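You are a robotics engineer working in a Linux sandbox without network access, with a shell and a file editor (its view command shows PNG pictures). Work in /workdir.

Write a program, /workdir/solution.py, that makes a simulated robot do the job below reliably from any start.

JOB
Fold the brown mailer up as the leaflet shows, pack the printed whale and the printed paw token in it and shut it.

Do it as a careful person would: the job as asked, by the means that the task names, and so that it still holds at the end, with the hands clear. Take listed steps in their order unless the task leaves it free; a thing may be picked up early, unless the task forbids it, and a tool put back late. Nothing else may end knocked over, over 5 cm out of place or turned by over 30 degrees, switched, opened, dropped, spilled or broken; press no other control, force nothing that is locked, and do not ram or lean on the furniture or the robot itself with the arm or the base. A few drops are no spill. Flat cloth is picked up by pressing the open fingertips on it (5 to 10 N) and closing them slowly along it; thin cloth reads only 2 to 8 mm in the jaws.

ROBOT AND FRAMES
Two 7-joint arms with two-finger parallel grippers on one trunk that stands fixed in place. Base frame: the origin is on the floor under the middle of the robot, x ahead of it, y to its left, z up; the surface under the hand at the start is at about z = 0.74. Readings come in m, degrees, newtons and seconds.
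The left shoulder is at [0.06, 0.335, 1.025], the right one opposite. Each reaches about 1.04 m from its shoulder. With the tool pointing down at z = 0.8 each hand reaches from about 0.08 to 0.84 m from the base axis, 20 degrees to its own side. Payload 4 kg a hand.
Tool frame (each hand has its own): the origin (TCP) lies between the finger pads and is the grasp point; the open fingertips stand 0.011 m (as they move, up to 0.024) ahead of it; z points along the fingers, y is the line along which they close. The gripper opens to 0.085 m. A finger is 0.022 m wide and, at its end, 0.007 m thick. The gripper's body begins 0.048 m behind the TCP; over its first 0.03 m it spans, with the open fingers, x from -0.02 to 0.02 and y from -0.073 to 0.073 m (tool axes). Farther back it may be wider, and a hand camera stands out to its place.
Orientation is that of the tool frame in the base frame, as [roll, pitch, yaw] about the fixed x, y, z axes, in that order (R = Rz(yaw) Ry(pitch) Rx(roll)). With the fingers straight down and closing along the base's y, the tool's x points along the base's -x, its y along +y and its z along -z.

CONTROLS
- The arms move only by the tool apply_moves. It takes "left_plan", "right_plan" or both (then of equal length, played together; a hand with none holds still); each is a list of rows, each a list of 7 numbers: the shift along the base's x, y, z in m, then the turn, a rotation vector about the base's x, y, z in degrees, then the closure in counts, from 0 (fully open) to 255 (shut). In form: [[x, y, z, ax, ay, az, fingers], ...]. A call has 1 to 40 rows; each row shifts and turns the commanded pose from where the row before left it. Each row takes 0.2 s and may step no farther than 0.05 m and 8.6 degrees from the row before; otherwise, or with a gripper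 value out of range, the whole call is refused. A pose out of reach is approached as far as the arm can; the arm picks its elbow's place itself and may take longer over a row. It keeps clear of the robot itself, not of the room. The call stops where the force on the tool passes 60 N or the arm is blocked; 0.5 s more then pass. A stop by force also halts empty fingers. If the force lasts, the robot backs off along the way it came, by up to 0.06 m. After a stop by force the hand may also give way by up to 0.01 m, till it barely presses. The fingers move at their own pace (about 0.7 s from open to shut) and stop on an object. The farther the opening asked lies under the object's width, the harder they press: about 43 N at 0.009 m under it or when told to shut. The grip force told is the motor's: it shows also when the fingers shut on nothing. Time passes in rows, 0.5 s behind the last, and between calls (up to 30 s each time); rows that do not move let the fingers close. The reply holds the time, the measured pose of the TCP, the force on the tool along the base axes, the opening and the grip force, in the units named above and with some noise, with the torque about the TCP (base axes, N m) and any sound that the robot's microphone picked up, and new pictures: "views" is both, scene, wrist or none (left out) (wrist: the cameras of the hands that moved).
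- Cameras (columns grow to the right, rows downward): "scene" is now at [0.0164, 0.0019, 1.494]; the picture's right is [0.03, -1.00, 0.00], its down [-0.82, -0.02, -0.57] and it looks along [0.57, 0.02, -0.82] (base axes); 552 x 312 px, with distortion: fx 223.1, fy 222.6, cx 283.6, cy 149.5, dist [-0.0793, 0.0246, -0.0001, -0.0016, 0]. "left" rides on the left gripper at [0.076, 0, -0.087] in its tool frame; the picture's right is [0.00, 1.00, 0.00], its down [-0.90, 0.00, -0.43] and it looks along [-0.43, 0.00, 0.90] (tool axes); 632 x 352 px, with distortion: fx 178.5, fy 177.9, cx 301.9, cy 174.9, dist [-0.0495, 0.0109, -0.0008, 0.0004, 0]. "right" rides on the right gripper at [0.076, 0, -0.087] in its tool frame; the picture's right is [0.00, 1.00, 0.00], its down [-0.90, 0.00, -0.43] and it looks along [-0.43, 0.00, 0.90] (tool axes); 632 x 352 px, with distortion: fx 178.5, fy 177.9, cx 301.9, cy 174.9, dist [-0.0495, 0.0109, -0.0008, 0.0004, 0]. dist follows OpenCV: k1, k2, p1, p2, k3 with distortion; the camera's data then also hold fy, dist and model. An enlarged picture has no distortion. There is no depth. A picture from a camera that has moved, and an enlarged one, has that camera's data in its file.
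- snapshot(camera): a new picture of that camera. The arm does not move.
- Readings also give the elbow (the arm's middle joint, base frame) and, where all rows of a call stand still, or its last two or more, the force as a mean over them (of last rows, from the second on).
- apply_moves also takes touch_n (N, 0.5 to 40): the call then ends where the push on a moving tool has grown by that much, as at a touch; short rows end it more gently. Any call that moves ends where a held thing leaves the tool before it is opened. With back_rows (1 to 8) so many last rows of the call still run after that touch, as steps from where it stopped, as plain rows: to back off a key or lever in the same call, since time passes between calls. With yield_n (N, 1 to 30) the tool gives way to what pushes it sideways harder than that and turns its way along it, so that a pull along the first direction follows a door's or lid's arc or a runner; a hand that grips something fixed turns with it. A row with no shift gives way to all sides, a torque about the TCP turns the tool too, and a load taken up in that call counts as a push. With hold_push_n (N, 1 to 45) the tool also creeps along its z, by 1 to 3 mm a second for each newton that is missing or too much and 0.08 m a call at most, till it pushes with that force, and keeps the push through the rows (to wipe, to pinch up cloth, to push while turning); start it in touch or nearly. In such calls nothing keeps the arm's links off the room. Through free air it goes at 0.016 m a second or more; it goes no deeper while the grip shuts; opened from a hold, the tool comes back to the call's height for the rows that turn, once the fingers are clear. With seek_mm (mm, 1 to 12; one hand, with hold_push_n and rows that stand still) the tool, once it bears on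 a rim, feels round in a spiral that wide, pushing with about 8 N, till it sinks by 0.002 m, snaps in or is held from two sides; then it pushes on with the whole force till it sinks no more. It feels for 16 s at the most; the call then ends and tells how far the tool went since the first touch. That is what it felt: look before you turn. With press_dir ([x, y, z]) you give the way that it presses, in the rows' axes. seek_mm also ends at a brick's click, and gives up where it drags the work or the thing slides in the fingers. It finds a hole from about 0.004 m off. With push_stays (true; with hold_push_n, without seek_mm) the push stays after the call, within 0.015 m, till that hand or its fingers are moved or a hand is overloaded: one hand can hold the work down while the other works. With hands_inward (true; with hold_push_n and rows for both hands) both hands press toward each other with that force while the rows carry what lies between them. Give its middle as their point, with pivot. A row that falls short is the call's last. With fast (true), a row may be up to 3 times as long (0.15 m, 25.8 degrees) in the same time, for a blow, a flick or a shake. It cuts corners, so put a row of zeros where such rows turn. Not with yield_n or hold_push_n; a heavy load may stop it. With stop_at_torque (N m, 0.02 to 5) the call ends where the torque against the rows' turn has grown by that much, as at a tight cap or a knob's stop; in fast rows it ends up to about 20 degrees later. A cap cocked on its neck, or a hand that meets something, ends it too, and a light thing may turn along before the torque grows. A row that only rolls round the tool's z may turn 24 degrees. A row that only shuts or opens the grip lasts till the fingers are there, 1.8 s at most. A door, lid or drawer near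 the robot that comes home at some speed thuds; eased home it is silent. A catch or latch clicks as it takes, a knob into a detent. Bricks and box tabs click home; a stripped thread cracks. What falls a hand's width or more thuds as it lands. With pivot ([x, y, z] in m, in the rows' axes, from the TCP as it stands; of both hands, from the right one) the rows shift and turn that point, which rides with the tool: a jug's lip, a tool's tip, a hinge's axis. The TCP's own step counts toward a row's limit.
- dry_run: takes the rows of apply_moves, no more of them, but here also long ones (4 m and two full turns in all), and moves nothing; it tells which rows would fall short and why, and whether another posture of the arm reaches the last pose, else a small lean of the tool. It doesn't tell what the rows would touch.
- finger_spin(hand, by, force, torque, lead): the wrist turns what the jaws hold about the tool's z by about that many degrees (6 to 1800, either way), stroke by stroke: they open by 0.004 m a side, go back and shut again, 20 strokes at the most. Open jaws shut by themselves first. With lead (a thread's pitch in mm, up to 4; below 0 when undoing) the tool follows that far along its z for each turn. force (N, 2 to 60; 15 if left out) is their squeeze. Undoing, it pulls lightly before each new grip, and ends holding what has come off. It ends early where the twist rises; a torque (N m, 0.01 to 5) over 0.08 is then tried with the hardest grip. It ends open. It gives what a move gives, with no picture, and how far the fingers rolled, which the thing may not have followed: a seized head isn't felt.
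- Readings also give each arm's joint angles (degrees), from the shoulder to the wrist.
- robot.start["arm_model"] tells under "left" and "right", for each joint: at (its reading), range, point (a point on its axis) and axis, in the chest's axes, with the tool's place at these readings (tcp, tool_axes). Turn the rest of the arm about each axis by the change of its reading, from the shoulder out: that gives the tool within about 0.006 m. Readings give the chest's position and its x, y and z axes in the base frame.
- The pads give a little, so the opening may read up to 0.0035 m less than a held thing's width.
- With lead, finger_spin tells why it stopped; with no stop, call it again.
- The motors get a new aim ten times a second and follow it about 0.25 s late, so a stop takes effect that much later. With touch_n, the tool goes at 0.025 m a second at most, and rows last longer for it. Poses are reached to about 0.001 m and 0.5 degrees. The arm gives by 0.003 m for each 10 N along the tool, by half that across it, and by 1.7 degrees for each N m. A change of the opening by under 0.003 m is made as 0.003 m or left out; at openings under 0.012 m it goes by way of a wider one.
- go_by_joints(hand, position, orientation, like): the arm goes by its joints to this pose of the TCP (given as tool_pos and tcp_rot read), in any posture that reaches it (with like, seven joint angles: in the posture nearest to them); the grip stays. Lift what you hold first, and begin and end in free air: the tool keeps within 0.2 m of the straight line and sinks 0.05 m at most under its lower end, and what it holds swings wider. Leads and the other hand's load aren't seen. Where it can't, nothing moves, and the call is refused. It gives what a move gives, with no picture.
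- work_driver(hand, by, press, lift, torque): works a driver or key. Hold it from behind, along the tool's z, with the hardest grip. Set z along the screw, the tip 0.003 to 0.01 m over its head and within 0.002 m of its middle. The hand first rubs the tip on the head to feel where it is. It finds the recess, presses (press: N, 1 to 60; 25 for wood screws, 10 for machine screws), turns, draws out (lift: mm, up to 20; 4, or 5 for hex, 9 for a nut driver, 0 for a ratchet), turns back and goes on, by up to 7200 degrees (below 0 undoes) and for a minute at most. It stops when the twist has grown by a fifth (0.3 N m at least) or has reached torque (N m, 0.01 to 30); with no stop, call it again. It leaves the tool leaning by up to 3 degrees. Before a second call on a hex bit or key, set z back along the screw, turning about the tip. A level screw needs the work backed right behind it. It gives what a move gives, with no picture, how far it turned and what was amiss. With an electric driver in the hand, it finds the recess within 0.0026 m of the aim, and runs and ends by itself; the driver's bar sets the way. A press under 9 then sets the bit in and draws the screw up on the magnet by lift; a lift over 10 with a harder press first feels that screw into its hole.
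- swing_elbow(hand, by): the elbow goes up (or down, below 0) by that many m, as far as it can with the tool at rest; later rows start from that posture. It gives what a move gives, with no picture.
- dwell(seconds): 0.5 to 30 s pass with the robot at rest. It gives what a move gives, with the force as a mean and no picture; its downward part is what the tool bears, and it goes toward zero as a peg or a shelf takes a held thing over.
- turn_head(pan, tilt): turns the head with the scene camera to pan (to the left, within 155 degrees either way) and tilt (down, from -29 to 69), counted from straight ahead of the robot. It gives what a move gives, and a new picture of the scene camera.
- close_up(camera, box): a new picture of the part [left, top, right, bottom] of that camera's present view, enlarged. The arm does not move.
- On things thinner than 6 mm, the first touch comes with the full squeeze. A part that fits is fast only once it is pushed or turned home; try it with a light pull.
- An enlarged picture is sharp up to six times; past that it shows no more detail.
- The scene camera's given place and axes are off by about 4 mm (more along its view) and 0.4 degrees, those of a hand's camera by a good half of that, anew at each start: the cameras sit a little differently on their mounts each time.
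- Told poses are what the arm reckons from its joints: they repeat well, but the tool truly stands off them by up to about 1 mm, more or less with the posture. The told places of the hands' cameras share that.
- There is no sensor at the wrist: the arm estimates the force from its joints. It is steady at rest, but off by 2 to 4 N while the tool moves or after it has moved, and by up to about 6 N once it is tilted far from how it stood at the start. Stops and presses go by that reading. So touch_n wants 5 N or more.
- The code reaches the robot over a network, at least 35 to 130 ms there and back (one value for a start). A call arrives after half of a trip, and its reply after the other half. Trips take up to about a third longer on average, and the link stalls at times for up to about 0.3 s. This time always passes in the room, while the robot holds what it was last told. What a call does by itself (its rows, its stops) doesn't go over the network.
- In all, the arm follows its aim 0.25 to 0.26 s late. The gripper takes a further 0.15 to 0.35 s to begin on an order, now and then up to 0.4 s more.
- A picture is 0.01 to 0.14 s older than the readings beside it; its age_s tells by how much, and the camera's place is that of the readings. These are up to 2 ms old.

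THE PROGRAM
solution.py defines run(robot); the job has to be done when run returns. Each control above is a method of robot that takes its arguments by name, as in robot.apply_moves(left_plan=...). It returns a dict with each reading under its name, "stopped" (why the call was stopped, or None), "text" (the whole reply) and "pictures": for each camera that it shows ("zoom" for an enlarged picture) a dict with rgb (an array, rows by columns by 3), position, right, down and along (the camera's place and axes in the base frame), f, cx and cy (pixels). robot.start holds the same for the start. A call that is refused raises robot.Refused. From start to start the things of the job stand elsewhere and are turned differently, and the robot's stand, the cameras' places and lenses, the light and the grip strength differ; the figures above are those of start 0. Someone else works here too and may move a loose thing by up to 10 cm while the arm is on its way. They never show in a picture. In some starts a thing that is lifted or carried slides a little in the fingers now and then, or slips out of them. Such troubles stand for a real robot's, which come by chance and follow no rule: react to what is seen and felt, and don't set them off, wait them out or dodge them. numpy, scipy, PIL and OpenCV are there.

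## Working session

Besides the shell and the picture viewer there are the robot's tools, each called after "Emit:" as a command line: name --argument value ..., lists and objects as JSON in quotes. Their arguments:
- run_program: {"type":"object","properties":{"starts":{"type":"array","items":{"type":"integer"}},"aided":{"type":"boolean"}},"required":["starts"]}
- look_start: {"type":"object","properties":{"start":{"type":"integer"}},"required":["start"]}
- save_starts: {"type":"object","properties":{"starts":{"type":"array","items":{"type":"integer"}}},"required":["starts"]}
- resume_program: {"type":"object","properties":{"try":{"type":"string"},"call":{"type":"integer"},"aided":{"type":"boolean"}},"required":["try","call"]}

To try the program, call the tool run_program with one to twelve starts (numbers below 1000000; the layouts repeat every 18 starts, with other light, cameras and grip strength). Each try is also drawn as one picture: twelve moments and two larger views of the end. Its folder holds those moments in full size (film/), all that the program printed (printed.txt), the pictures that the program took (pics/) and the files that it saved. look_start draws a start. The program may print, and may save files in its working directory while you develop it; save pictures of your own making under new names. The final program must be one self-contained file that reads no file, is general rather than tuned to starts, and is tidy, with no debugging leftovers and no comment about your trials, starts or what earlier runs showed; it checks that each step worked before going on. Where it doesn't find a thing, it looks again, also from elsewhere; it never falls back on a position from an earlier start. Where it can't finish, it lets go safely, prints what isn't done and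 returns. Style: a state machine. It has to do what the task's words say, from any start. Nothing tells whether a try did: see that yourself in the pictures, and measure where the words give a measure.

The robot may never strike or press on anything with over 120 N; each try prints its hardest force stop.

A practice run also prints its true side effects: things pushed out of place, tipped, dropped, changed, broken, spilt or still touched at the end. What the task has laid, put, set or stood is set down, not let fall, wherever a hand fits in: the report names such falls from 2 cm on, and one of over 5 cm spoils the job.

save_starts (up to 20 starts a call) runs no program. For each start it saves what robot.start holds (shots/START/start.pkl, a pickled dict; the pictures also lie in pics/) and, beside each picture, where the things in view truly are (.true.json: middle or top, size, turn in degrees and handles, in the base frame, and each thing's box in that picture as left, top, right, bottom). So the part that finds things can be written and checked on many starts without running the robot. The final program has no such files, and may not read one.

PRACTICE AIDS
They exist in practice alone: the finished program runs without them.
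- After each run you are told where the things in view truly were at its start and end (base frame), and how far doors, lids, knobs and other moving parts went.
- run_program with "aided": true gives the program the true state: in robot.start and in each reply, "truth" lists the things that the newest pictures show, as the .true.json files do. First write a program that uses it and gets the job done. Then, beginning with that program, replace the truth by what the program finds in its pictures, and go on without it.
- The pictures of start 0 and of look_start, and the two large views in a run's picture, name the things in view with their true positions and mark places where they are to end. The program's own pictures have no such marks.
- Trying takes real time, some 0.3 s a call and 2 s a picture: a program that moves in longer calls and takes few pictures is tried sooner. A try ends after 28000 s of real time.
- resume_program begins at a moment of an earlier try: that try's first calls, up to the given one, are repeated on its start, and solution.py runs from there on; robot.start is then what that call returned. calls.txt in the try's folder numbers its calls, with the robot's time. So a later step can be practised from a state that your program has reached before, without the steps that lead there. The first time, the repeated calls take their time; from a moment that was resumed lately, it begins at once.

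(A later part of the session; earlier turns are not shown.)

Emit:
run_program --starts '[122,123,124,125,126,127,128,129,130,131,132,139]'

```text
start 122: the program ran to its end; ended at 810 s after 360 calls; force stops 0; side effects: none; picture: runs/072_start122/film.png
truly, at the start (base frame, m): brown mailer middle [0.497, -0.072, 0.741], turned -114.0 degrees; printed whale middle [0.507, 0.301, 0.748], turned -104.0 degrees; brown mailer inside top [0.501, -0.073, 0.743], turned -114.0 degrees; printed paw token middle [0.554, -0.334, 0.748], turned -74.0 degrees; brown mailer left inner wall middle [0.57, 0.091, 0.741], turned to -0.0 degrees (shut 90.0, open 0.0); brown mailer right inner wall middle [0.425, -0.234, 0.741], turned to -0.0 degrees (shut 90.0, open 0.0); brown mailer right wall top middle [0.438, -0.205, 0.741], turned to -0.0 degrees (shut 90.0, open 0.0); brown mailer left wall top middle [0.557, 0.061, 0.741], turned to -0.0 degrees (shut 90.0, open 0.0); brown mailer right back ear middle [0.526, -0.196, 0.741], turned to 0.0 degrees (shut 90.0, open 0.0); brown mailer right outer wall middle [0.451, -0.175, 0.741], turned to -0.0 degrees (shut 90.0, open 0.0); brown mailer left front ear middle [0.468, 0.052, 0.741], turned to -0.0 degrees (shut 90.0, open 0.0); brown mailer left outer wall middle [0.543, 0.031, 0.741], turned to -0.0 degrees (shut 90.0, open 0.0); brown mailer right lid wing middle [0.601, -0.22, 0.741], turned to 0.0 degrees (shut 90.0, open 0.0); brown mailer right front ear middle [0.386, -0.133, 0.741], turned to -0.0 degrees (shut 90.0, open 0.0); brown mailer back wall middle [0.569, -0.104, 0.741], turned to -0.0 degrees (shut 90.0, open 0.0); brown mailer left back ear middle [0.609, -0.011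, 0.741], turned to 0.0 degrees (shut 90.0, open 0.0)
truly, at the end (base frame, m): brown mailer middle [0.467, -0.064, 0.741], turned -91.0 degrees; printed whale middle [0.471, -0.029, 0.751], turned 5.0 degrees; brown mailer inside top [0.471, -0.064, 0.743], turned -91.0 degrees; printed paw token middle [0.463, -0.096, 0.751], turned -79.0 degrees; brown mailer right wall top middle [0.466, -0.144, 0.8], turned to 94.1 degrees (shut 90.0, open 0.0); brown mailer left wall top middle [0.468, 0.016, 0.8], turned to 93.9 degrees (shut 90.0, open 0.0); brown mailer right outer wall middle [0.466, -0.148, 0.771], turned to 89.5 degrees (shut 90.0, open 0.0); brown mailer left outer wall middle [0.468, 0.019, 0.771], turned to 89.5 degrees (shut 90.0, open 0.0); brown mailer right inner wall middle [0.466, -0.14, 0.771], turned to 85.2 degrees (shut 90.0, open 0.0); brown mailer left inner wall middle [0.468, 0.012, 0.771], turned to 85.4 degrees (shut 90.0, open 0.0); brown mailer right lid wing middle [0.468, -0.134, 0.777], turned to 94.3 degrees (shut 90.0, open 0.0); brown mailer left lid wing middle [0.47, 0.007, 0.777], turned to 93.5 degrees (shut 90.0, open 0.0); shipping box middle [0.712, -0.378, 0.77], turned 121.0 degrees; brown mailer lid middle [0.468, -0.064, 0.798], turned to 91.4 degrees (shut 90.0, open 0.0); brown mailer back wall middle [0.516, -0.065, 0.771], turned to 91.1 degrees (shut 90.0, open 0.0); brown mailer tuck flap middle [0.421, -0.064, 0.77], turned to 88.1 degrees (shut 90.0, open 0.0)
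truly, parts that move: brown mailer left inner wall turns from 90 (shut) to 0 (open) degrees: -0 at the start, -0 to 100.1 on the way, 85.4 at the end; brown mailer right inner wall turns from 90 (shut) to 0 (open) degrees: -0 at the start, -0 to 109.1 on the way, 85.2 at the end; brown mailer right wall top turns from 90 (shut) to 0 (open) degrees: -0 at the start, -0.4 to 98.4 on the way, 94.1 at the end; brown mailer left wall top turns from 90 (shut) to 0 (open) degrees: -0 at the start, -0 to 98.1 on the way, 93.9 at the end; brown mailer right back ear turns from 90 (shut) to 0 (open) degrees: 0 at the start, -28.5 to 157.1 on the way, 89.4 at the end; brown mailer right outer wall turns from 90 (shut) to 0 (open) degrees: -0 at the start, -0 to 90.5 on the way, 89.5 at the end; brown mailer left front ear turns from 90 (shut) to 0 (open) degrees: -0 at the start, -12.6 to 159 on the way, 89.4 at the end; brown mailer left outer wall turns from 90 (shut) to 0 (open) degrees: -0 at the start, -0 to 90.5 on the way, 89.5 at the end
The mailer is folded, packed and shut.

start 123: the program ran to its end; ended at 757 s after 335 calls; force stops 0; side effects: none; picture: runs/072_start123/film.png
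truly, at the start (base frame, m): brown mailer middle [0.477, 0.007, 0.741], turned -83.0 degrees; printed whale middle [0.551, 0.233, 0.748], turned 109.0 degrees; brown mailer inside top [0.481, 0.007, 0.743], turned -83.0 degrees; printed paw token middle [0.493, -0.306, 0.748], turned -80.0 degrees; brown mailer left inner wall middle [0.456, 0.183, 0.741], turned to -0.0 degrees (shut 90.0, open 0.0); brown mailer left wall top middle [0.46, 0.151, 0.741], turned to -0.0 degrees (shut 90.0, open 0.0); brown mailer left outer wall middle [0.464, 0.119, 0.741], turned to -0.0 degrees (shut 90.0, open 0.0); brown mailer left back ear middle [0.541, 0.117, 0.741], turned to 0.0 degrees (shut 90.0, open 0.0); brown mailer right inner wall middle [0.499, -0.17, 0.741], turned to -0.0 degrees (shut 90.0, open 0.0); brown mailer left front ear middle [0.389, 0.098, 0.741], turned to -0.0 degrees (shut 90.0, open 0.0); brown mailer left lid wing middle [0.62, 0.118, 0.741], turned to 0.0 degrees (shut 90.0, open 0.0); brown mailer right wall top middle [0.495, -0.138, 0.741], turned to -0.0 degrees (shut 90.0, open 0.0); brown mailer right outer wall middle [0.491, -0.106, 0.741], turned to -0.0 degrees (shut 90.0, open 0.0); brown mailer right front ear middle [0.413, -0.103, 0.741], turned to -0.0 degrees (shut 90.0, open 0.0); brown mailer right back ear middle [0.566, -0.084, 0.741], turned to 0.0 degrees (shut 90.0, open 0.0); brown mailer back wall middle [0.555, 0.016, 0.741], turned to -0.0 degrees (shut 90.0, open 0.0)
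truly, at the end (base frame, m): brown mailer middle [0.48, -0.006, 0.741], turned -91.0 degrees; printed whale middle [0.482, 0.027, 0.751], turned 2.0 degrees; brown mailer inside top [0.484, -0.006, 0.743], turned -91.0 degrees; printed paw token middle [0.474, -0.038, 0.751], turned -82.0 degrees; brown mailer right wall top middle [0.478, -0.087, 0.8], turned to 94.1 degrees (shut 90.0, open 0.0); brown mailer left wall top middle [0.481, 0.074, 0.8], turned to 94.0 degrees (shut 90.0, open 0.0); brown mailer right outer wall middle [0.478, -0.09, 0.771], turned to 89.5 degrees (shut 90.0, open 0.0); brown mailer left outer wall middle [0.481, 0.077, 0.771], turned to 89.5 degrees (shut 90.0, open 0.0); brown mailer right inner wall middle [0.478, -0.083, 0.771], turned to 85.2 degrees (shut 90.0, open 0.0); brown mailer left inner wall middle [0.481, 0.07, 0.771], turned to 85.3 degrees (shut 90.0, open 0.0); brown mailer left lid wing middle [0.482, 0.065, 0.777], turned to 92.8 degrees (shut 90.0, open 0.0); shipping box middle [0.689, -0.457, 0.77], turned 4.0 degrees; brown mailer lid middle [0.48, -0.006, 0.798], turned to 91.4 degrees (shut 90.0, open 0.0); brown mailer back wall middle [0.528, -0.007, 0.771], turned to 91.1 degrees (shut 90.0, open 0.0); brown mailer tuck flap middle [0.433, -0.006, 0.77], turned to 88.1 degrees (shut 90.0, open 0.0); brown mailer front wall middle [0.43, -0.006, 0.771], turned to 89.3 degrees (shut 90.0, open 0.0)
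truly, parts that move: brown mailer left inner wall turns from 90 (shut) to 0 (open) degrees: -0 at the start, -0 to 100 on the way, 85.3 at the end; brown mailer left wall top turns from 90 (shut) to 0 (open) degrees: -0 at the start, -0 to 98.3 on the way, 94 at the end; brown mailer left outer wall turns from 90 (shut) to 0 (open) degrees: -0 at the start, -0 to 90.5 on the way, 89.5 at the end; brown mailer left back ear turns from 90 (shut) to 0 (open) degrees: 0 at the start, -27.8 to 158.8 on the way, 89.4 at the end; brown mailer right inner wall turns from 90 (shut) to 0 (open) degrees: -0 at the start, -0 to 109.5 on the way, 85.2 at the end; brown mailer left front ear turns from 90 (shut) to 0 (open) degrees: -0 at the start, -17.1 to 159.2 on the way, 89.5 at the end; brown mailer left lid wing turns from 90 (shut) to 0 (open) degrees: 0 at the start, 0 to 157.9 on the way, 92.8 at the end; brown mailer right wall top turns from 90 (shut) to 0 (open) degrees: -0 at the start, -0.4 to 98.4 on the way, 94.1 at the end
The mailer is folded, packed and shut.

start 124: the program ran to its end; ended at 852 s after 369 calls; force stops 0; side effects: none; picture: runs/072_start124/film.png
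truly, at the start (base frame, m): brown mailer middle [0.476, 0.178, 0.741], turned -88.0 degrees; printed whale middle [0.563, 0.398, 0.748], turned -44.0 degrees; brown mailer inside top [0.48, 0.178, 0.743], turned -88.0 degrees; printed paw token middle [0.512, -0.196, 0.748], turned -78.0 degrees; brown mailer left inner wall middle [0.47, 0.356, 0.741], turned to -0.0 degrees (shut 90.0, open 0.0); brown mailer left wall top middle [0.471, 0.324, 0.741], turned to -0.0 degrees (shut 90.0, open 0.0); brown mailer left back ear middle [0.549, 0.282, 0.741], turned to 0.0 degrees (shut 90.0, open 0.0); brown mailer left outer wall middle [0.472, 0.291, 0.741], turned to -0.0 degrees (shut 90.0, open 0.0); brown mailer left lid wing middle [0.628, 0.277, 0.741], turned to 0.0 degrees (shut 90.0, open 0.0); brown mailer left front ear middle [0.396, 0.277, 0.741], turned to -0.0 degrees (shut 90.0, open 0.0); brown mailer back wall middle [0.554, 0.181, 0.741], turned to -0.0 degrees (shut 90.0, open 0.0); brown mailer right inner wall middle [0.482, 0.0, 0.741], turned to -0.0 degrees (shut 90.0, open 0.0); brown mailer right front ear middle [0.402, 0.074, 0.741], turned to -0.0 degrees (shut 90.0, open 0.0); brown mailer right wall top middle [0.481, 0.032, 0.741], turned to -0.0 degrees (shut 90.0, open 0.0); brown mailer lid middle [0.631, 0.183, 0.741], turned to -0.0 degrees (shut 90.0, open 0.0); brown mailer right outer wall middle [0.48, 0.065, 0.741], turned to -0.0 degrees (shut 90.0, open 0.0)
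truly, at the end (base frame, m): brown mailer middle [0.473, 0.102, 0.741], turned -88.0 degrees; printed whale middle [0.478, 0.139, 0.751], turned 13.0 degrees; brown mailer inside top [0.477, 0.102, 0.743], turned -88.0 degrees; printed paw token middle [0.468, 0.07, 0.751], turned -80.0 degrees; brown mailer right wall top middle [0.475, 0.022, 0.8], turned to 94.2 degrees (shut 90.0, open 0.0); brown mailer left wall top middle [0.471, 0.182, 0.8], turned to 94.0 degrees (shut 90.0, open 0.0); brown mailer right outer wall middle [0.475, 0.018, 0.771], turned to 89.6 degrees (shut 90.0, open 0.0); brown mailer left outer wall middle [0.471, 0.185, 0.771], turned to 89.5 degrees (shut 90.0, open 0.0); brown mailer right inner wall middle [0.475, 0.025, 0.771], turned to 85.1 degrees (shut 90.0, open 0.0); brown mailer right lid wing middle [0.477, 0.031, 0.777], turned to 93.3 degrees (shut 90.0, open 0.0); brown mailer left inner wall middle [0.471, 0.178, 0.771], turned to 85.3 degrees (shut 90.0, open 0.0); brown mailer left lid wing middle [0.473, 0.173, 0.777], turned to 91.8 degrees (shut 90.0, open 0.0); brown mailer lid middle [0.474, 0.102, 0.798], turned to 91.5 degrees (shut 90.0, open 0.0); shipping box middle [0.78, -0.194, 0.77], turned 43.0 degrees; brown mailer tuck flap middle [0.427, 0.101, 0.77], turned to 88.1 degrees (shut 90.0, open 0.0); brown mailer front wall middle [0.424, 0.1, 0.771], turned to 89.3 degrees (shut 90.0, open 0.0)
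truly, parts that move: brown mailer left inner wall turns from 90 (shut) to 0 (open) degrees: -0 at the start, -0 to 101.8 on the way, 85.3 at the end; brown mailer left wall top turns from 90 (shut) to 0 (open) degrees: -0 at the start, -0 to 97.9 on the way, 94 at the end; brown mailer left back ear turns from 90 (shut) to 0 (open) degrees: 0 at the start, -27.8 to 156.9 on the way, 89.4 at the end; brown mailer left outer wall turns from 90 (shut) to 0 (open) degrees: -0 at the start, -0 to 90.4 on the way, 89.5 at the end; brown mailer left lid wing turns from 90 (shut) to 0 (open) degrees: 0 at the start, 0 to 156.4 on the way, 91.8 at the end; brown mailer left front ear turns from 90 (shut) to 0 (open) degrees: -0 at the start, -3.8 to 156.8 on the way, 89.4 at the end; brown mailer back wall turns from 90 (shut) to 0 (open) degrees: -0 at the start, -0.1 to 148.1 on the way, 91.1 at the end; brown mailer right inner wall turns from 90 (shut) to 0 (open) degrees: -0 at the start, -0 to 109.9 on the way, 85.1 at the end
pack the whale: the thing slipped out of the left hand
The mailer is folded, packed and shut.

start 125: the program ran to its end; ended at 791 s after 348 calls; force stops 0; side effects: none; picture: runs/072_start125/film.png
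truly, at the start (base frame, m): brown mailer middle [0.535, -0.061, 0.741], turned -101.0 degrees; printed whale middle [0.593, 0.315, 0.748], turned 105.0 degrees; brown mailer inside top [0.539, -0.062, 0.743], turned -101.0 degrees; printed paw token middle [0.609, -0.333, 0.748], turned -95.0 degrees; brown mailer left inner wall middle [0.57, 0.113, 0.741], turned to -0.0 degrees (shut 90.0, open 0.0); brown mailer left wall top middle [0.563, 0.082, 0.741], turned to -0.0 degrees (shut 90.0, open 0.0); brown mailer left outer wall middle [0.557, 0.049, 0.741], turned to -0.0 degrees (shut 90.0, open 0.0); brown mailer left front ear middle [0.479, 0.053, 0.741], turned to -0.0 degrees (shut 90.0, open 0.0); brown mailer right wall top middle [0.507, -0.205, 0.741], turned to -0.0 degrees (shut 90.0, open 0.0); brown mailer right inner wall middle [0.501, -0.236, 0.741], turned to -0.0 degrees (shut 90.0, open 0.0); brown mailer left back ear middle [0.63, 0.023, 0.741], turned to 0.0 degrees (shut 90.0, open 0.0); brown mailer right outer wall middle [0.514, -0.172, 0.741], turned to -0.0 degrees (shut 90.0, open 0.0); brown mailer right front ear middle [0.44, -0.146, 0.741], turned to -0.0 degrees (shut 90.0, open 0.0); brown mailer right back ear middle [0.591, -0.176, 0.741], turned to 0.0 degrees (shut 90.0, open 0.0); brown mailer front wall middle [0.459, -0.046, 0.741], turned to 0.0 degrees (shut 90.0, open 0.0); brown mailer left lid wing middle [0.706, 0.0, 0.741], turned to 0.0 degrees (shut 90.0, open 0.0)
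truly, at the end (base frame, m): brown mailer middle [0.473, -0.01, 0.741], turned -90.0 degrees; printed whale middle [0.476, 0.023, 0.751], turned 2.0 degrees; brown mailer inside top [0.477, -0.01, 0.743], turned -90.0 degrees; printed paw token middle [0.466, -0.041, 0.751], turned -100.0 degrees; brown mailer right wall top middle [0.472, -0.091, 0.8], turned to 94.2 degrees (shut 90.0, open 0.0); brown mailer left wall top middle [0.473, 0.07, 0.8], turned to 94.0 degrees (shut 90.0, open 0.0); brown mailer right outer wall middle [0.472, -0.094, 0.771], turned to 89.6 degrees (shut 90.0, open 0.0); brown mailer left outer wall middle [0.473, 0.073, 0.771], turned to 89.5 degrees (shut 90.0, open 0.0); brown mailer right inner wall middle [0.472, -0.087, 0.771], turned to 85.1 degrees (shut 90.0, open 0.0); brown mailer left inner wall middle [0.473, 0.066, 0.771], turned to 85.3 degrees (shut 90.0, open 0.0); brown mailer right lid wing middle [0.474, -0.081, 0.777], turned to 93.5 degrees (shut 90.0, open 0.0); brown mailer left lid wing middle [0.475, 0.061, 0.777], turned to 92.5 degrees (shut 90.0, open 0.0); brown mailer lid middle [0.473, -0.01, 0.798], turned to 91.5 degrees (shut 90.0, open 0.0); brown mailer back wall middle [0.521, -0.011, 0.771], turned to 91.1 degrees (shut 90.0, open 0.0); brown mailer tuck flap middle [0.426, -0.01, 0.77], turned to 88.1 degrees (shut 90.0, open 0.0); brown mailer front wall middle [0.423, -0.01, 0.771], turned to 89.3 degrees (shut 90.0, open 0.0)
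truly, parts that move: brown mailer left inner wall turns from 90 (shut) to 0 (open) degrees: -0 at the start, -0 to 107.6 on the way, 85.3 at the end; brown mailer left wall top turns from 90 (shut) to 0 (open) degrees: -0 at the start, -0 to 97.8 on the way, 94 at the end; brown mailer left outer wall turns from 90 (shut) to 0 (open) degrees: -0 at the start, -0 to 90.5 on the way, 89.5 at the end; brown mailer left front ear turns from 90 (shut) to 0 (open) degrees: -0 at the start, -10.9 to 159.5 on the way, 89.4 at the end; brown mailer right wall top turns from 90 (shut) to 0 (open) degrees: -0 at the start, -0.4 to 98.8 on the way, 94.2 at the end; brown mailer right inner wall turns from 90 (shut) to 0 (open) degrees: -0 at the start, -0 to 100.1 on the way, 85.1 at the end; brown mailer left back ear turns from 90 (shut) to 0 (open) degrees: 0 at the start, -27.7 to 158.3 on the way, 89.4 at the end; brown mailer right outer wall turns from 90 (shut) to 0 (open) degrees: -0 at the start, -0 to 90.5 on the way, 89.6 at the end
The mailer is folded, packed and shut.

start 126: the program ran to its end; ended at 784 s after 356 calls; force stops 0; side effects: none; picture: runs/072_start126/film.png
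truly, at the start (base frame, m): brown mailer middle [0.54, -0.032, 0.741], turned -79.0 degrees; printed whale middle [0.546, 0.302, 0.748], turned 154.0 degrees; brown mailer inside top [0.544, -0.031, 0.743], turned -79.0 degrees; printed paw token middle [0.565, -0.351, 0.748], turned -108.0 degrees; brown mailer left inner wall middle [0.506, 0.142, 0.741], turned to -0.0 degrees (shut 90.0, open 0.0); brown mailer left wall top middle [0.512, 0.111, 0.741], turned to -0.0 degrees (shut 90.0, open 0.0); brown mailer right inner wall middle [0.575, -0.206, 0.741], turned to -0.0 degrees (shut 90.0, open 0.0); brown mailer right front ear middle [0.484, -0.146, 0.741], turned to -0.0 degrees (shut 90.0, open 0.0); brown mailer right wall top middle [0.569, -0.175, 0.741], turned to -0.0 degrees (shut 90.0, open 0.0); brown mailer left outer wall middle [0.518, 0.079, 0.741], turned to -0.0 degrees (shut 90.0, open 0.0); brown mailer right outer wall middle [0.562, -0.143, 0.741], turned to -0.0 degrees (shut 90.0, open 0.0); brown mailer left back ear middle [0.596, 0.082, 0.741], turned to 0.0 degrees (shut 90.0, open 0.0); brown mailer left front ear middle [0.445, 0.052, 0.741], turned to -0.0 degrees (shut 90.0, open 0.0); brown mailer left lid wing middle [0.675, 0.09, 0.741], turned to 0.0 degrees (shut 90.0, open 0.0); brown mailer right back ear middle [0.635, -0.116, 0.741], turned to 0.0 degrees (shut 90.0, open 0.0); brown mailer front wall middle [0.464, -0.047, 0.741], turned to 0.0 degrees (shut 90.0, open 0.0)
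truly, at the end (base frame, m): brown mailer middle [0.477, -0.044, 0.741], turned -90.0 degrees; printed whale middle [0.478, -0.01, 0.751], turned 4.0 degrees; brown mailer inside top [0.481, -0.044, 0.743], turned -90.0 degrees; printed paw token middle [0.471, -0.075, 0.751], turned -132.0 degrees; brown mailer right wall top middle [0.477, -0.124, 0.8], turned to 94.2 degrees (shut 90.0, open 0.0); brown mailer left wall top middle [0.476, 0.037, 0.8], turned to 93.9 degrees (shut 90.0, open 0.0); shipping box middle [0.688, -0.338, 0.77], turned 87.0 degrees; brown mailer right outer wall middle [0.477, -0.127, 0.771], turned to 89.5 degrees (shut 90.0, open 0.0); brown mailer left outer wall middle [0.476, 0.04, 0.771], turned to 89.5 degrees (shut 90.0, open 0.0); brown mailer right inner wall middle [0.477, -0.12, 0.771], turned to 85.1 degrees (shut 90.0, open 0.0); brown mailer left inner wall middle [0.476, 0.033, 0.771], turned to 85.4 degrees (shut 90.0, open 0.0); brown mailer right lid wing middle [0.479, -0.114, 0.777], turned to 94.4 degrees (shut 90.0, open 0.0); brown mailer left lid wing middle [0.478, 0.027, 0.777], turned to 93.3 degrees (shut 90.0, open 0.0); brown mailer lid middle [0.477, -0.044, 0.798], turned to 91.5 degrees (shut 90.0, open 0.0); brown mailer tuck flap middle [0.43, -0.044, 0.77], turned to 88.1 degrees (shut 90.0, open 0.0); brown mailer front wall middle [0.427, -0.044, 0.771], turned to 89.3 degrees (shut 90.0, open 0.0)
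truly, parts that move: brown mailer left inner wall turns from 90 (shut) to 0 (open) degrees: -0 at the start, -0 to 108.5 on the way, 85.4 at the end; brown mailer left wall top turns from 90 (shut) to 0 (open) degrees: -0 at the start, -0 to 98.1 on the way, 93.9 at the end; brown mailer right inner wall turns from 90 (shut) to 0 (open) degrees: -0 at the start, -0 to 109.6 on the way, 85.1 at the end; brown mailer right front ear turns from 90 (shut) to 0 (open) degrees: -0 at the start, -12.3 to 157.4 on the way, 89.4 at the end; brown mailer right wall top turns from 90 (shut) to 0 (open) degrees: -0 at the start, -0.4 to 98.7 on the way, 94.2 at the end; brown mailer left outer wall turns from 90 (shut) to 0 (open) degrees: -0 at the start, -0 to 90.5 on the way, 89.5 at the end; brown mailer right outer wall turns from 90 (shut) to 0 (open) degrees: -0 at the start, -0 to 90.5 on the way, 89.5 at the end; brown mailer left back ear turns from 90 (shut) to 0 (open) degrees: 0 at the start, -27.8 to 158.3 on the way, 89.4 at the end
pack the token: the thing slipped out of the right hand
The mailer is folded, packed and shut.

start 127: the program ran to its end; ended at 828 s after 370 calls; force stops 0; side effects: none; picture: runs/072_start127/film.png
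truly, at the start (base frame, m): brown mailer middle [0.539, -0.043, 0.741], turned -105.0 degrees; printed whale middle [0.61, 0.219, 0.748], turned -83.0 degrees; brown mailer inside top [0.543, -0.044, 0.743], turned -105.0 degrees; printed paw token middle [0.609, -0.398, 0.748], turned -61.0 degrees; brown mailer left inner wall middle [0.585, 0.129, 0.741], turned to -0.0 degrees (shut 90.0, open 0.0); brown mailer left wall top middle [0.577, 0.098, 0.741], turned to -0.0 degrees (shut 90.0, open 0.0); brown mailer left front ear middle [0.491, 0.075, 0.741], turned to -0.0 degrees (shut 90.0, open 0.0); brown mailer left outer wall middle [0.568, 0.066, 0.741], turned to -0.0 degrees (shut 90.0, open 0.0); brown mailer left back ear middle [0.639, 0.035, 0.741], turned to 0.0 degrees (shut 90.0, open 0.0); brown mailer front wall middle [0.463, -0.023, 0.741], turned to 0.0 degrees (shut 90.0, open 0.0); brown mailer right inner wall middle [0.493, -0.215, 0.741], turned to -0.0 degrees (shut 90.0, open 0.0); brown mailer right front ear middle [0.438, -0.121, 0.741], turned to -0.0 degrees (shut 90.0, open 0.0); brown mailer right wall top middle [0.501, -0.184, 0.741], turned to -0.0 degrees (shut 90.0, open 0.0); brown mailer right outer wall middle [0.51, -0.152, 0.741], turned to -0.0 degrees (shut 90.0, open 0.0); brown mailer back wall middle [0.615, -0.064, 0.741], turned to -0.0 degrees (shut 90.0, open 0.0); brown mailer left lid wing middle [0.713, 0.007, 0.741], turned to 0.0 degrees (shut 90.0, open 0.0)
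truly, at the end (base frame, m): brown mailer middle [0.479, -0.056, 0.741], turned -89.0 degrees; printed whale middle [0.482, -0.022, 0.751], turned 7.0 degrees; brown mailer inside top [0.483, -0.056, 0.743], turned -89.0 degrees; printed paw token middle [0.473, -0.087, 0.751], turned -63.0 degrees; brown mailer right wall top middle [0.48, -0.136, 0.8], turned to 94.2 degrees (shut 90.0, open 0.0); brown mailer left wall top middle [0.478, 0.024, 0.8], turned to 94.0 degrees (shut 90.0, open 0.0); brown mailer right outer wall middle [0.48, -0.14, 0.771], turned to 89.6 degrees (shut 90.0, open 0.0); brown mailer left outer wall middle [0.478, 0.027, 0.771], turned to 89.6 degrees (shut 90.0, open 0.0); brown mailer right inner wall middle [0.48, -0.133, 0.771], turned to 85.1 degrees (shut 90.0, open 0.0); brown mailer left inner wall middle [0.478, 0.02, 0.771], turned to 85.3 degrees (shut 90.0, open 0.0); brown mailer left lid wing middle [0.48, 0.015, 0.777], turned to 92.8 degrees (shut 90.0, open 0.0); brown mailer lid middle [0.48, -0.056, 0.798], turned to 91.4 degrees (shut 90.0, open 0.0); brown mailer tuck flap middle [0.433, -0.057, 0.77], turned to 88.1 degrees (shut 90.0, open 0.0); brown mailer front wall middle [0.43, -0.057, 0.771], turned to 89.3 degrees (shut 90.0, open 0.0); brown mailer back wall middle [0.528, -0.056, 0.771], turned to 91.1 degrees (shut 90.0, open 0.0); shipping box middle [0.807, -0.495, 0.77], turned 26.0 degrees
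truly, parts that move: brown mailer left inner wall turns from 90 (shut) to 0 (open) degrees: -0 at the start, -0 to 99.3 on the way, 85.3 at the end; brown mailer left wall top turns from 90 (shut) to 0 (open) degrees: -0 at the start, -0 to 98.7 on the way, 94 at the end; brown mailer left front ear turns from 90 (shut) to 0 (open) degrees: -0 at the start, -16.6 to 159.7 on the way, 89.4 at the end; brown mailer left outer wall turns from 90 (shut) to 0 (open) degrees: -0 at the start, -0 to 90.5 on the way, 89.6 at the end; brown mailer left back ear turns from 90 (shut) to 0 (open) degrees: 0 at the start, -27.8 to 157.8 on the way, 89.4 at the end; brown mailer front wall turns from 90 (shut) to 0 (open) degrees: 0 at the start, -2.3 to 142.2 on the way, 89.3 at the end; brown mailer right inner wall turns from 90 (shut) to 0 (open) degrees: -0 at the start, -0 to 109 on the way, 85.1 at the end; brown mailer right front ear turns from 90 (shut) to 0 (open) degrees: -0 at the start, -16.6 to 157.5 on the way, 89.4 at the end
pack the whale: the thing slipped out of the left hand
The mailer is folded, packed and shut.

start 128: the program ran to its end; ended at 800 s after 346 calls; force stops 0; side effects: none; picture: runs/072_start128/film.png
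truly, at the start (base frame, m): brown mailer middle [0.478, 0.076, 0.741], turned -103.0 degrees; printed whale middle [0.598, 0.326, 0.748], turned 148.0 degrees; brown mailer inside top [0.481, 0.075, 0.743], turned -103.0 degrees; printed paw token middle [0.585, -0.251, 0.748], turned -79.0 degrees; brown mailer right back ear middle [0.53, -0.04, 0.741], turned to 0.0 degrees (shut 90.0, open 0.0); brown mailer right inner wall middle [0.437, -0.097, 0.741], turned to 0.0 degrees (shut 90.0, open 0.0); brown mailer right wall top middle [0.444, -0.066, 0.741], turned to -0.0 degrees (shut 90.0, open 0.0); brown mailer right lid wing middle [0.608, -0.05, 0.741], turned to 0.0 degrees (shut 90.0, open 0.0); brown mailer right outer wall middle [0.452, -0.034, 0.741], turned to -0.0 degrees (shut 90.0, open 0.0); brown mailer back wall middle [0.554, 0.058, 0.741], turned to 0.0 degrees (shut 90.0, open 0.0); brown mailer lid middle [0.629, 0.041, 0.741], turned to 0.0 degrees (shut 90.0, open 0.0); brown mailer right front ear middle [0.38, -0.005, 0.741], turned to -0.0 degrees (shut 90.0, open 0.0); brown mailer left inner wall middle [0.518, 0.249, 0.741], turned to -0.0 degrees (shut 90.0, open 0.0); brown mailer left wall top middle [0.511, 0.218, 0.741], turned to -0.0 degrees (shut 90.0, open 0.0); brown mailer tuck flap middle [0.7, 0.024, 0.741], turned to -0.0 degrees (shut 90.0, open 0.0); brown mailer left outer wall middle [0.503, 0.186, 0.741], turned to -0.0 degrees (shut 90.0, open 0.0)
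truly, at the end (base frame, m): brown mailer middle [0.47, 0.008, 0.741], turned -90.0 degrees; printed whale middle [0.469, 0.039, 0.751], turned 2.0 degrees; brown mailer inside top [0.474, 0.008, 0.743], turned -90.0 degrees; printed paw token middle [0.462, -0.024, 0.751], turned -81.0 degrees; brown mailer left wall top middle [0.47, 0.088, 0.8], turned to 93.9 degrees (shut 90.0, open 0.0); brown mailer right wall top middle [0.47, -0.072, 0.8], turned to 94.0 degrees (shut 90.0, open 0.0); brown mailer left outer wall middle [0.47, 0.092, 0.771], turned to 89.6 degrees (shut 90.0, open 0.0); brown mailer right outer wall middle [0.47, -0.075, 0.771], turned to 89.5 degrees (shut 90.0, open 0.0); brown mailer left inner wall middle [0.47, 0.085, 0.771], turned to 85.4 degrees (shut 90.0, open 0.0); brown mailer right inner wall middle [0.47, -0.068, 0.771], turned to 85.3 degrees (shut 90.0, open 0.0); brown mailer left lid wing middle [0.472, 0.079, 0.777], turned to 92.2 degrees (shut 90.0, open 0.0); brown mailer right lid wing middle [0.471, -0.063, 0.777], turned to 92.3 degrees (shut 90.0, open 0.0); shipping box middle [0.748, -0.232, 0.77], turned -33.0 degrees; brown mailer lid middle [0.47, 0.008, 0.798], turned to 91.5 degrees (shut 90.0, open 0.0); brown mailer tuck flap middle [0.424, 0.008, 0.77], turned to 88.1 degrees (shut 90.0, open 0.0); brown mailer back wall middle [0.518, 0.008, 0.771], turned to 91.1 degrees (shut 90.0, open 0.0)
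truly, parts that move: brown mailer right back ear turns from 90 (shut) to 0 (open) degrees: 0 at the start, -34.5 to 155.9 on the way, 89.4 at the end; brown mailer right inner wall turns from 90 (shut) to 0 (open) degrees: 0 at the start, 0 to 109.4 on the way, 85.3 at the end; brown mailer right wall top turns from 90 (shut) to 0 (open) degrees: -0 at the start, -0.4 to 97.9 on the way, 94 at the end; brown mailer right lid wing turns from 90 (shut) to 0 (open) degrees: 0 at the start, -0.9 to 157.1 on the way, 92.3 at the end; brown mailer right outer wall turns from 90 (shut) to 0 (open) degrees: -0 at the start, -0 to 90.5 on the way, 89.5 at the end; brown mailer back wall turns from 90 (shut) to 0 (open) degrees: 0 at the start, 0 to 149.9 on the way, 91.1 at the end; brown mailer lid turns from 90 (shut) to 0 (open) degrees: 0 at the start, -6 to 91.5 on the way, 91.5 at the end; brown mailer right front ear turns from 90 (shut) to 0 (open) degrees: -0 at the start, -2.8 to 156.9 on the way, 89.4 at the end
The mailer is folded, packed and shut.

start 129: the program ran to its end; ended at 789 s after 349 calls; force stops 0; side effects: none; picture: runs/072_start129/film.png
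truly, at the start (base frame, m): brown mailer middle [0.478, -0.091, 0.741], turned -110.0 degrees; printed whale middle [0.526, 0.302, 0.748], turned 29.0 degrees; brown mailer inside top [0.481, -0.093, 0.743], turned -110.0 degrees; printed paw token middle [0.525, -0.309, 0.748], turned -117.0 degrees; brown mailer left front ear middle [0.441, 0.03, 0.741], turned to -0.0 degrees (shut 90.0, open 0.0); brown mailer left inner wall middle [0.54, 0.075, 0.741], turned to -0.0 degrees (shut 90.0, open 0.0); brown mailer left wall top middle [0.529, 0.045, 0.741], turned to -0.0 degrees (shut 90.0, open 0.0); brown mailer left outer wall middle [0.517, 0.015, 0.741], turned to -0.0 degrees (shut 90.0, open 0.0); brown mailer right inner wall middle [0.415, -0.258, 0.741], turned to -0.0 degrees (shut 90.0, open 0.0); brown mailer right wall top middle [0.427, -0.228, 0.741], turned to -0.0 degrees (shut 90.0, open 0.0); brown mailer right back ear middle [0.514, -0.213, 0.741], turned to 0.0 degrees (shut 90.0, open 0.0); brown mailer right outer wall middle [0.438, -0.197, 0.741], turned to -0.0 degrees (shut 90.0, open 0.0); brown mailer front wall middle [0.404, -0.064, 0.741], turned to 0.0 degrees (shut 90.0, open 0.0); brown mailer right lid wing middle [0.59, -0.233, 0.741], turned to 0.0 degrees (shut 90.0, open 0.0); brown mailer left back ear middle [0.585, -0.023, 0.741], turned to 0.0 degrees (shut 90.0, open 0.0); brown mailer right front ear middle [0.37, -0.159, 0.741], turned to -0.0 degrees (shut 90.0, open 0.0)
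truly, at the end (base frame, m): brown mailer middle [0.478, -0.017, 0.741], turned -90.0 degrees; printed whale middle [0.481, 0.02, 0.751], turned 13.0 degrees; brown mailer inside top [0.482, -0.017, 0.743], turned -90.0 degrees; printed paw token middle [0.474, -0.048, 0.751], turned -119.0 degrees; brown mailer right wall top middle [0.478, -0.097, 0.8], turned to 93.9 degrees (shut 90.0, open 0.0); brown mailer left wall top middle [0.478, 0.064, 0.8], turned to 93.9 degrees (shut 90.0, open 0.0); brown mailer right outer wall middle [0.478, -0.1, 0.771], turned to 89.5 degrees (shut 90.0, open 0.0); brown mailer left outer wall middle [0.478, 0.067, 0.771], turned to 89.5 degrees (shut 90.0, open 0.0); brown mailer right inner wall middle [0.478, -0.093, 0.771], turned to 85.4 degrees (shut 90.0, open 0.0); brown mailer right lid wing middle [0.479, -0.087, 0.777], turned to 94.5 degrees (shut 90.0, open 0.0); brown mailer left inner wall middle [0.478, 0.06, 0.771], turned to 85.4 degrees (shut 90.0, open 0.0); brown mailer left lid wing middle [0.479, 0.054, 0.777], turned to 92.9 degrees (shut 90.0, open 0.0); shipping box middle [0.721, -0.342, 0.77], turned 29.0 degrees; brown mailer lid middle [0.478, -0.017, 0.798], turned to 91.4 degrees (shut 90.0, open 0.0); brown mailer tuck flap middle [0.431, -0.017, 0.77], turned to 88.1 degrees (shut 90.0, open 0.0); brown mailer front wall middle [0.428, -0.017, 0.771], turned to 89.3 degrees (shut 90.0, open 0.0)
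truly, parts that move: brown mailer left front ear turns from 90 (shut) to 0 (open) degrees: -0 at the start, -12.4 to 160 on the way, 89.4 at the end; brown mailer left inner wall turns from 90 (shut) to 0 (open) degrees: -0 at the start, -0 to 100.1 on the way, 85.4 at the end; brown mailer left wall top turns from 90 (shut) to 0 (open) degrees: -0 at the start, -0 to 98.5 on the way, 93.9 at the end; brown mailer left outer wall turns from 90 (shut) to 0 (open) degrees: -0 at the start, -0 to 90.5 on the way, 89.5 at the end; brown mailer right inner wall turns from 90 (shut) to 0 (open) degrees: -0 at the start, -0 to 110.1 on the way, 85.4 at the end; brown mailer right wall top turns from 90 (shut) to 0 (open) degrees: -0 at the start, -0.4 to 98.9 on the way, 93.9 at the end; brown mailer right back ear turns from 90 (shut) to 0 (open) degrees: 0 at the start, -27.8 to 157.8 on the way, 89.4 at the end; brown mailer right outer wall turns from 90 (shut) to 0 (open) degrees: -0 at the start, -0 to 90.5 on the way, 89.5 at the end
The mailer is folded, packed and shut.

start 130: the program ran to its end; ended at 824 s after 369 calls; force stops 0; side effects: none; picture: runs/072_start130/film.png
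truly, at the start (base frame, m): brown mailer middle [0.532, -0.008, 0.741], turned -118.0 degrees; printed whale middle [0.584, 0.298, 0.748], turned -93.0 degrees; brown mailer inside top [0.535, -0.01, 0.743], turned -118.0 degrees; printed paw token middle [0.574, -0.309, 0.748], turned -113.0 degrees; brown mailer right inner wall middle [0.449, -0.166, 0.741], turned to -0.0 degrees (shut 90.0, open 0.0); brown mailer right wall top middle [0.464, -0.138, 0.741], turned to -0.0 degrees (shut 90.0, open 0.0); brown mailer right back ear middle [0.553, -0.134, 0.741], turned to 0.0 degrees (shut 90.0, open 0.0); brown mailer right outer wall middle [0.479, -0.108, 0.741], turned to -0.0 degrees (shut 90.0, open 0.0); brown mailer right lid wing middle [0.626, -0.164, 0.741], turned to 0.0 degrees (shut 90.0, open 0.0); brown mailer left front ear middle [0.511, 0.117, 0.741], turned to -0.0 degrees (shut 90.0, open 0.0); brown mailer right front ear middle [0.416, -0.062, 0.741], turned to -0.0 degrees (shut 90.0, open 0.0); brown mailer front wall middle [0.463, 0.028, 0.741], turned to 0.0 degrees (shut 90.0, open 0.0); brown mailer back wall middle [0.601, -0.045, 0.741], turned to -0.0 degrees (shut 90.0, open 0.0); brown mailer left outer wall middle [0.584, 0.091, 0.741], turned to -0.0 degrees (shut 90.0, open 0.0); brown mailer left wall top middle [0.6, 0.121, 0.741], turned to -0.0 degrees (shut 90.0, open 0.0); brown mailer lid middle [0.669, -0.081, 0.741], turned to -0.0 degrees (shut 90.0, open 0.0)
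truly, at the end (base frame, m): brown mailer middle [0.482, -0.016, 0.741], turned -89.0 degrees; printed whale middle [0.485, 0.018, 0.751], turned 5.0 degrees; brown mailer inside top [0.486, -0.016, 0.743], turned -89.0 degrees; printed paw token middle [0.478, -0.047, 0.751], turned -118.0 degrees; brown mailer right wall top middle [0.483, -0.096, 0.8], turned to 94.1 degrees (shut 90.0, open 0.0); brown mailer left wall top middle [0.481, 0.064, 0.8], turned to 93.9 degrees (shut 90.0, open 0.0); brown mailer right outer wall middle [0.483, -0.1, 0.771], turned to 89.5 degrees (shut 90.0, open 0.0); brown mailer left outer wall middle [0.481, 0.068, 0.771], turned to 89.5 degrees (shut 90.0, open 0.0); brown mailer right inner wall middle [0.483, -0.092, 0.771], turned to 85.2 degrees (shut 90.0, open 0.0); brown mailer right lid wing middle [0.484, -0.086, 0.777], turned to 95.2 degrees (shut 90.0, open 0.0); brown mailer left inner wall middle [0.481, 0.06, 0.771], turned to 85.4 degrees (shut 90.0, open 0.0); brown mailer left lid wing middle [0.482, 0.055, 0.777], turned to 92.5 degrees (shut 90.0, open 0.0); shipping box middle [0.759, -0.334, 0.77], turned -43.0 degrees; brown mailer lid middle [0.482, -0.016, 0.798], turned to 91.4 degrees (shut 90.0, open 0.0); brown mailer tuck flap middle [0.435, -0.017, 0.77], turned to 88.1 degrees (shut 90.0, open 0.0); brown mailer front wall middle [0.432, -0.017, 0.771], turned to 89.2 degrees (shut 90.0, open 0.0)
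truly, parts that move: brown mailer right inner wall turns from 90 (shut) to 0 (open) degrees: -0 at the start, -0 to 108.5 on the way, 85.2 at the end; brown mailer right wall top turns from 90 (shut) to 0 (open) degrees: -0 at the start, -0.4 to 98.8 on the way, 94.1 at the end; brown mailer right back ear turns from 90 (shut) to 0 (open) degrees: 0 at the start, -27.8 to 157.7 on the way, 89.4 at the end; brown mailer right outer wall turns from 90 (shut) to 0 (open) degrees: -0 at the start, -0 to 90.5 on the way, 89.5 at the end; brown mailer right lid wing turns from 90 (shut) to 0 (open) degrees: 0 at the start, -0.9 to 161.7 on the way, 95.2 at the end; brown mailer left front ear turns from 90 (shut) to 0 (open) degrees: -0 at the start, -14.6 to 158.1 on the way, 89.4 at the end; brown mailer right front ear turns from 90 (shut) to 0 (open) degrees: -0 at the start, -14.6 to 157.8 on the way, 89.4 at the end; brown mailer front wall turns from 90 (shut) to 0 (open) degrees: 0 at the start, -2.3 to 141.8 on the way, 89.2 at the end
pack the whale: the thing slipped out of the left hand
The mailer is folded, packed and shut.

start 131: the program ran to its end; ended at 817 s after 376 calls; force stops 0; side effects: none; picture: runs/072_start131/film.png
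truly, at the start (base frame, m): brown mailer middle [0.555, 0.061, 0.741], turned -88.0 degrees; printed whale middle [0.66, 0.322, 0.748], turned 96.0 degrees; brown mailer inside top [0.559, 0.062, 0.743], turned -88.0 degrees; printed paw token middle [0.63, -0.258, 0.748], turned -68.0 degrees; brown mailer left inner wall middle [0.548, 0.239, 0.741], turned to -0.0 degrees (shut 90.0, open 0.0); brown mailer left wall top middle [0.549, 0.207, 0.741], turned to -0.0 degrees (shut 90.0, open 0.0); brown mailer right inner wall middle [0.563, -0.116, 0.741], turned to -0.0 degrees (shut 90.0, open 0.0); brown mailer left outer wall middle [0.551, 0.174, 0.741], turned to -0.0 degrees (shut 90.0, open 0.0); brown mailer right wall top middle [0.561, -0.084, 0.741], turned to -0.0 degrees (shut 90.0, open 0.0); brown mailer left front ear middle [0.474, 0.159, 0.741], turned to -0.0 degrees (shut 90.0, open 0.0); brown mailer left back ear middle [0.628, 0.166, 0.741], turned to 0.0 degrees (shut 90.0, open 0.0); brown mailer right front ear middle [0.483, -0.043, 0.741], turned to -0.0 degrees (shut 90.0, open 0.0); brown mailer right outer wall middle [0.56, -0.052, 0.741], turned to -0.0 degrees (shut 90.0, open 0.0); brown mailer right back ear middle [0.637, -0.037, 0.741], turned to 0.0 degrees (shut 90.0, open 0.0); brown mailer left lid wing middle [0.707, 0.161, 0.741], turned to 0.0 degrees (shut 90.0, open 0.0); brown mailer front wall middle [0.477, 0.058, 0.741], turned to 0.0 degrees (shut 90.0, open 0.0)
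truly, at the end (base frame, m): brown mailer middle [0.529, -0.003, 0.741], turned -89.0 degrees; printed whale middle [0.529, 0.031, 0.76], turned 3.0 degrees; brown mailer inside top [0.533, -0.003, 0.743], turned -89.0 degrees; printed paw token middle [0.526, -0.035, 0.751], turned -71.0 degrees; brown mailer right wall top middle [0.531, -0.083, 0.8], turned to 94.1 degrees (shut 90.0, open 0.0); brown mailer left wall top middle [0.528, 0.077, 0.8], turned to 93.8 degrees (shut 90.0, open 0.0); brown mailer right outer wall middle [0.531, -0.087, 0.771], turned to 89.5 degrees (shut 90.0, open 0.0); brown mailer left outer wall middle [0.528, 0.08, 0.771], turned to 89.5 degrees (shut 90.0, open 0.0); brown mailer right inner wall middle [0.531, -0.08, 0.771], turned to 85.2 degrees (shut 90.0, open 0.0); brown mailer left inner wall middle [0.528, 0.073, 0.771], turned to 85.5 degrees (shut 90.0, open 0.0); brown mailer left lid wing middle [0.529, 0.068, 0.777], turned to 92.0 degrees (shut 90.0, open 0.0); brown mailer lid middle [0.53, -0.003, 0.798], turned to 91.4 degrees (shut 90.0, open 0.0); brown mailer tuck flap middle [0.483, -0.004, 0.77], turned to 88.1 degrees (shut 90.0, open 0.0); brown mailer front wall middle [0.48, -0.004, 0.771], turned to 89.3 degrees (shut 90.0, open 0.0); brown mailer back wall middle [0.578, -0.002, 0.771], turned to 91.1 degrees (shut 90.0, open 0.0); shipping box middle [0.863, -0.346, 0.77], turned 84.0 degrees
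truly, parts that move: brown mailer left inner wall turns from 90 (shut) to 0 (open) degrees: -0 at the start, -0 to 110.8 on the way, 85.5 at the end; brown mailer left wall top turns from 90 (shut) to 0 (open) degrees: -0 at the start, -0 to 98 on the way, 93.8 at the end; brown mailer right inner wall turns from 90 (shut) to 0 (open) degrees: -0 at the start, -0 to 108.9 on the way, 85.2 at the end; brown mailer left outer wall turns from 90 (shut) to 0 (open) degrees: -0 at the start, -0 to 90.4 on the way, 89.5 at the end; brown mailer right wall top turns from 90 (shut) to 0 (open) degrees: -0 at the start, -0.4 to 99 on the way, 94.1 at the end; brown mailer left front ear turns from 90 (shut) to 0 (open) degrees: -0 at the start, -14.4 to 158.4 on the way, 89.4 at the end; brown mailer left back ear turns from 90 (shut) to 0 (open) degrees: 0 at the start, -27.8 to 159.7 on the way, 89.4 at the end; brown mailer right front ear turns from 90 (shut) to 0 (open) degrees: -0 at the start, -14.4 to 157.9 on the way, 89.4 at the end
pack the whale: the thing slipped out of the left hand
pack the whale: the thing slipped out of the left hand
The mailer is folded, packed and shut.

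start 132: the program ran to its end; ended at 767 s after 336 calls; force stops 0; side effects: none; picture: runs/072_start132/film.png
truly, at the start (base frame, m): brown mailer middle [0.475, 0.031, 0.741], turned -73.0 degrees; printed whale middle [0.549, 0.263, 0.748], turned -52.0 degrees; brown mailer inside top [0.479, 0.032, 0.743], turned -73.0 degrees; printed paw token middle [0.511, -0.257, 0.748], turned -104.0 degrees; brown mailer left inner wall middle [0.422, 0.2, 0.741], turned to -0.0 degrees (shut 90.0, open 0.0); brown mailer left wall top middle [0.432, 0.17, 0.741], turned to -0.0 degrees (shut 90.0, open 0.0); brown mailer left back ear middle [0.519, 0.15, 0.741], turned to 0.0 degrees (shut 90.0, open 0.0); brown mailer left outer wall middle [0.442, 0.138, 0.741], turned to -0.0 degrees (shut 90.0, open 0.0); brown mailer left lid wing middle [0.596, 0.166, 0.741], turned to 0.0 degrees (shut 90.0, open 0.0); brown mailer left front ear middle [0.371, 0.104, 0.741], turned to -0.0 degrees (shut 90.0, open 0.0); brown mailer right front ear middle [0.431, -0.089, 0.741], turned to -0.0 degrees (shut 90.0, open 0.0); brown mailer back wall middle [0.55, 0.054, 0.741], turned to -0.0 degrees (shut 90.0, open 0.0); brown mailer right inner wall middle [0.528, -0.139, 0.741], turned to -0.0 degrees (shut 90.0, open 0.0); brown mailer right wall top middle [0.518, -0.109, 0.741], turned to -0.0 degrees (shut 90.0, open 0.0); brown mailer lid middle [0.623, 0.077, 0.741], turned to -0.0 degrees (shut 90.0, open 0.0); brown mailer right outer wall middle [0.509, -0.077, 0.741], turned to -0.0 degrees (shut 90.0, open 0.0)
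truly, at the end (base frame, m): brown mailer middle [0.478, -0.01, 0.741], turned -88.0 degrees; printed whale middle [0.481, 0.024, 0.751], turned 6.0 degrees; brown mailer inside top [0.482, -0.01, 0.743], turned -88.0 degrees; printed paw token middle [0.474, -0.041, 0.751], turned -107.0 degrees; brown mailer right wall top middle [0.481, -0.09, 0.8], turned to 94.1 degrees (shut 90.0, open 0.0); brown mailer left wall top middle [0.476, 0.07, 0.8], turned to 93.8 degrees (shut 90.0, open 0.0); brown mailer right outer wall middle [0.481, -0.093, 0.771], turned to 89.5 degrees (shut 90.0, open 0.0); brown mailer left outer wall middle [0.476, 0.074, 0.771], turned to 89.5 degrees (shut 90.0, open 0.0); brown mailer right inner wall middle [0.481, -0.086, 0.771], turned to 85.2 degrees (shut 90.0, open 0.0); brown mailer right lid wing middle [0.482, -0.08, 0.777], turned to 93.8 degrees (shut 90.0, open 0.0); brown mailer left inner wall middle [0.476, 0.067, 0.771], turned to 85.5 degrees (shut 90.0, open 0.0); brown mailer left lid wing middle [0.478, 0.061, 0.777], turned to 93.8 degrees (shut 90.0, open 0.0); shipping box middle [0.76, -0.383, 0.77], turned 0.0 degrees; brown mailer lid middle [0.479, -0.01, 0.798], turned to 91.4 degrees (shut 90.0, open 0.0); brown mailer tuck flap middle [0.432, -0.011, 0.77], turned to 88.1 degrees (shut 90.0, open 0.0); brown mailer front wall middle [0.429, -0.011, 0.771], turned to 89.2 degrees (shut 90.0, open 0.0)
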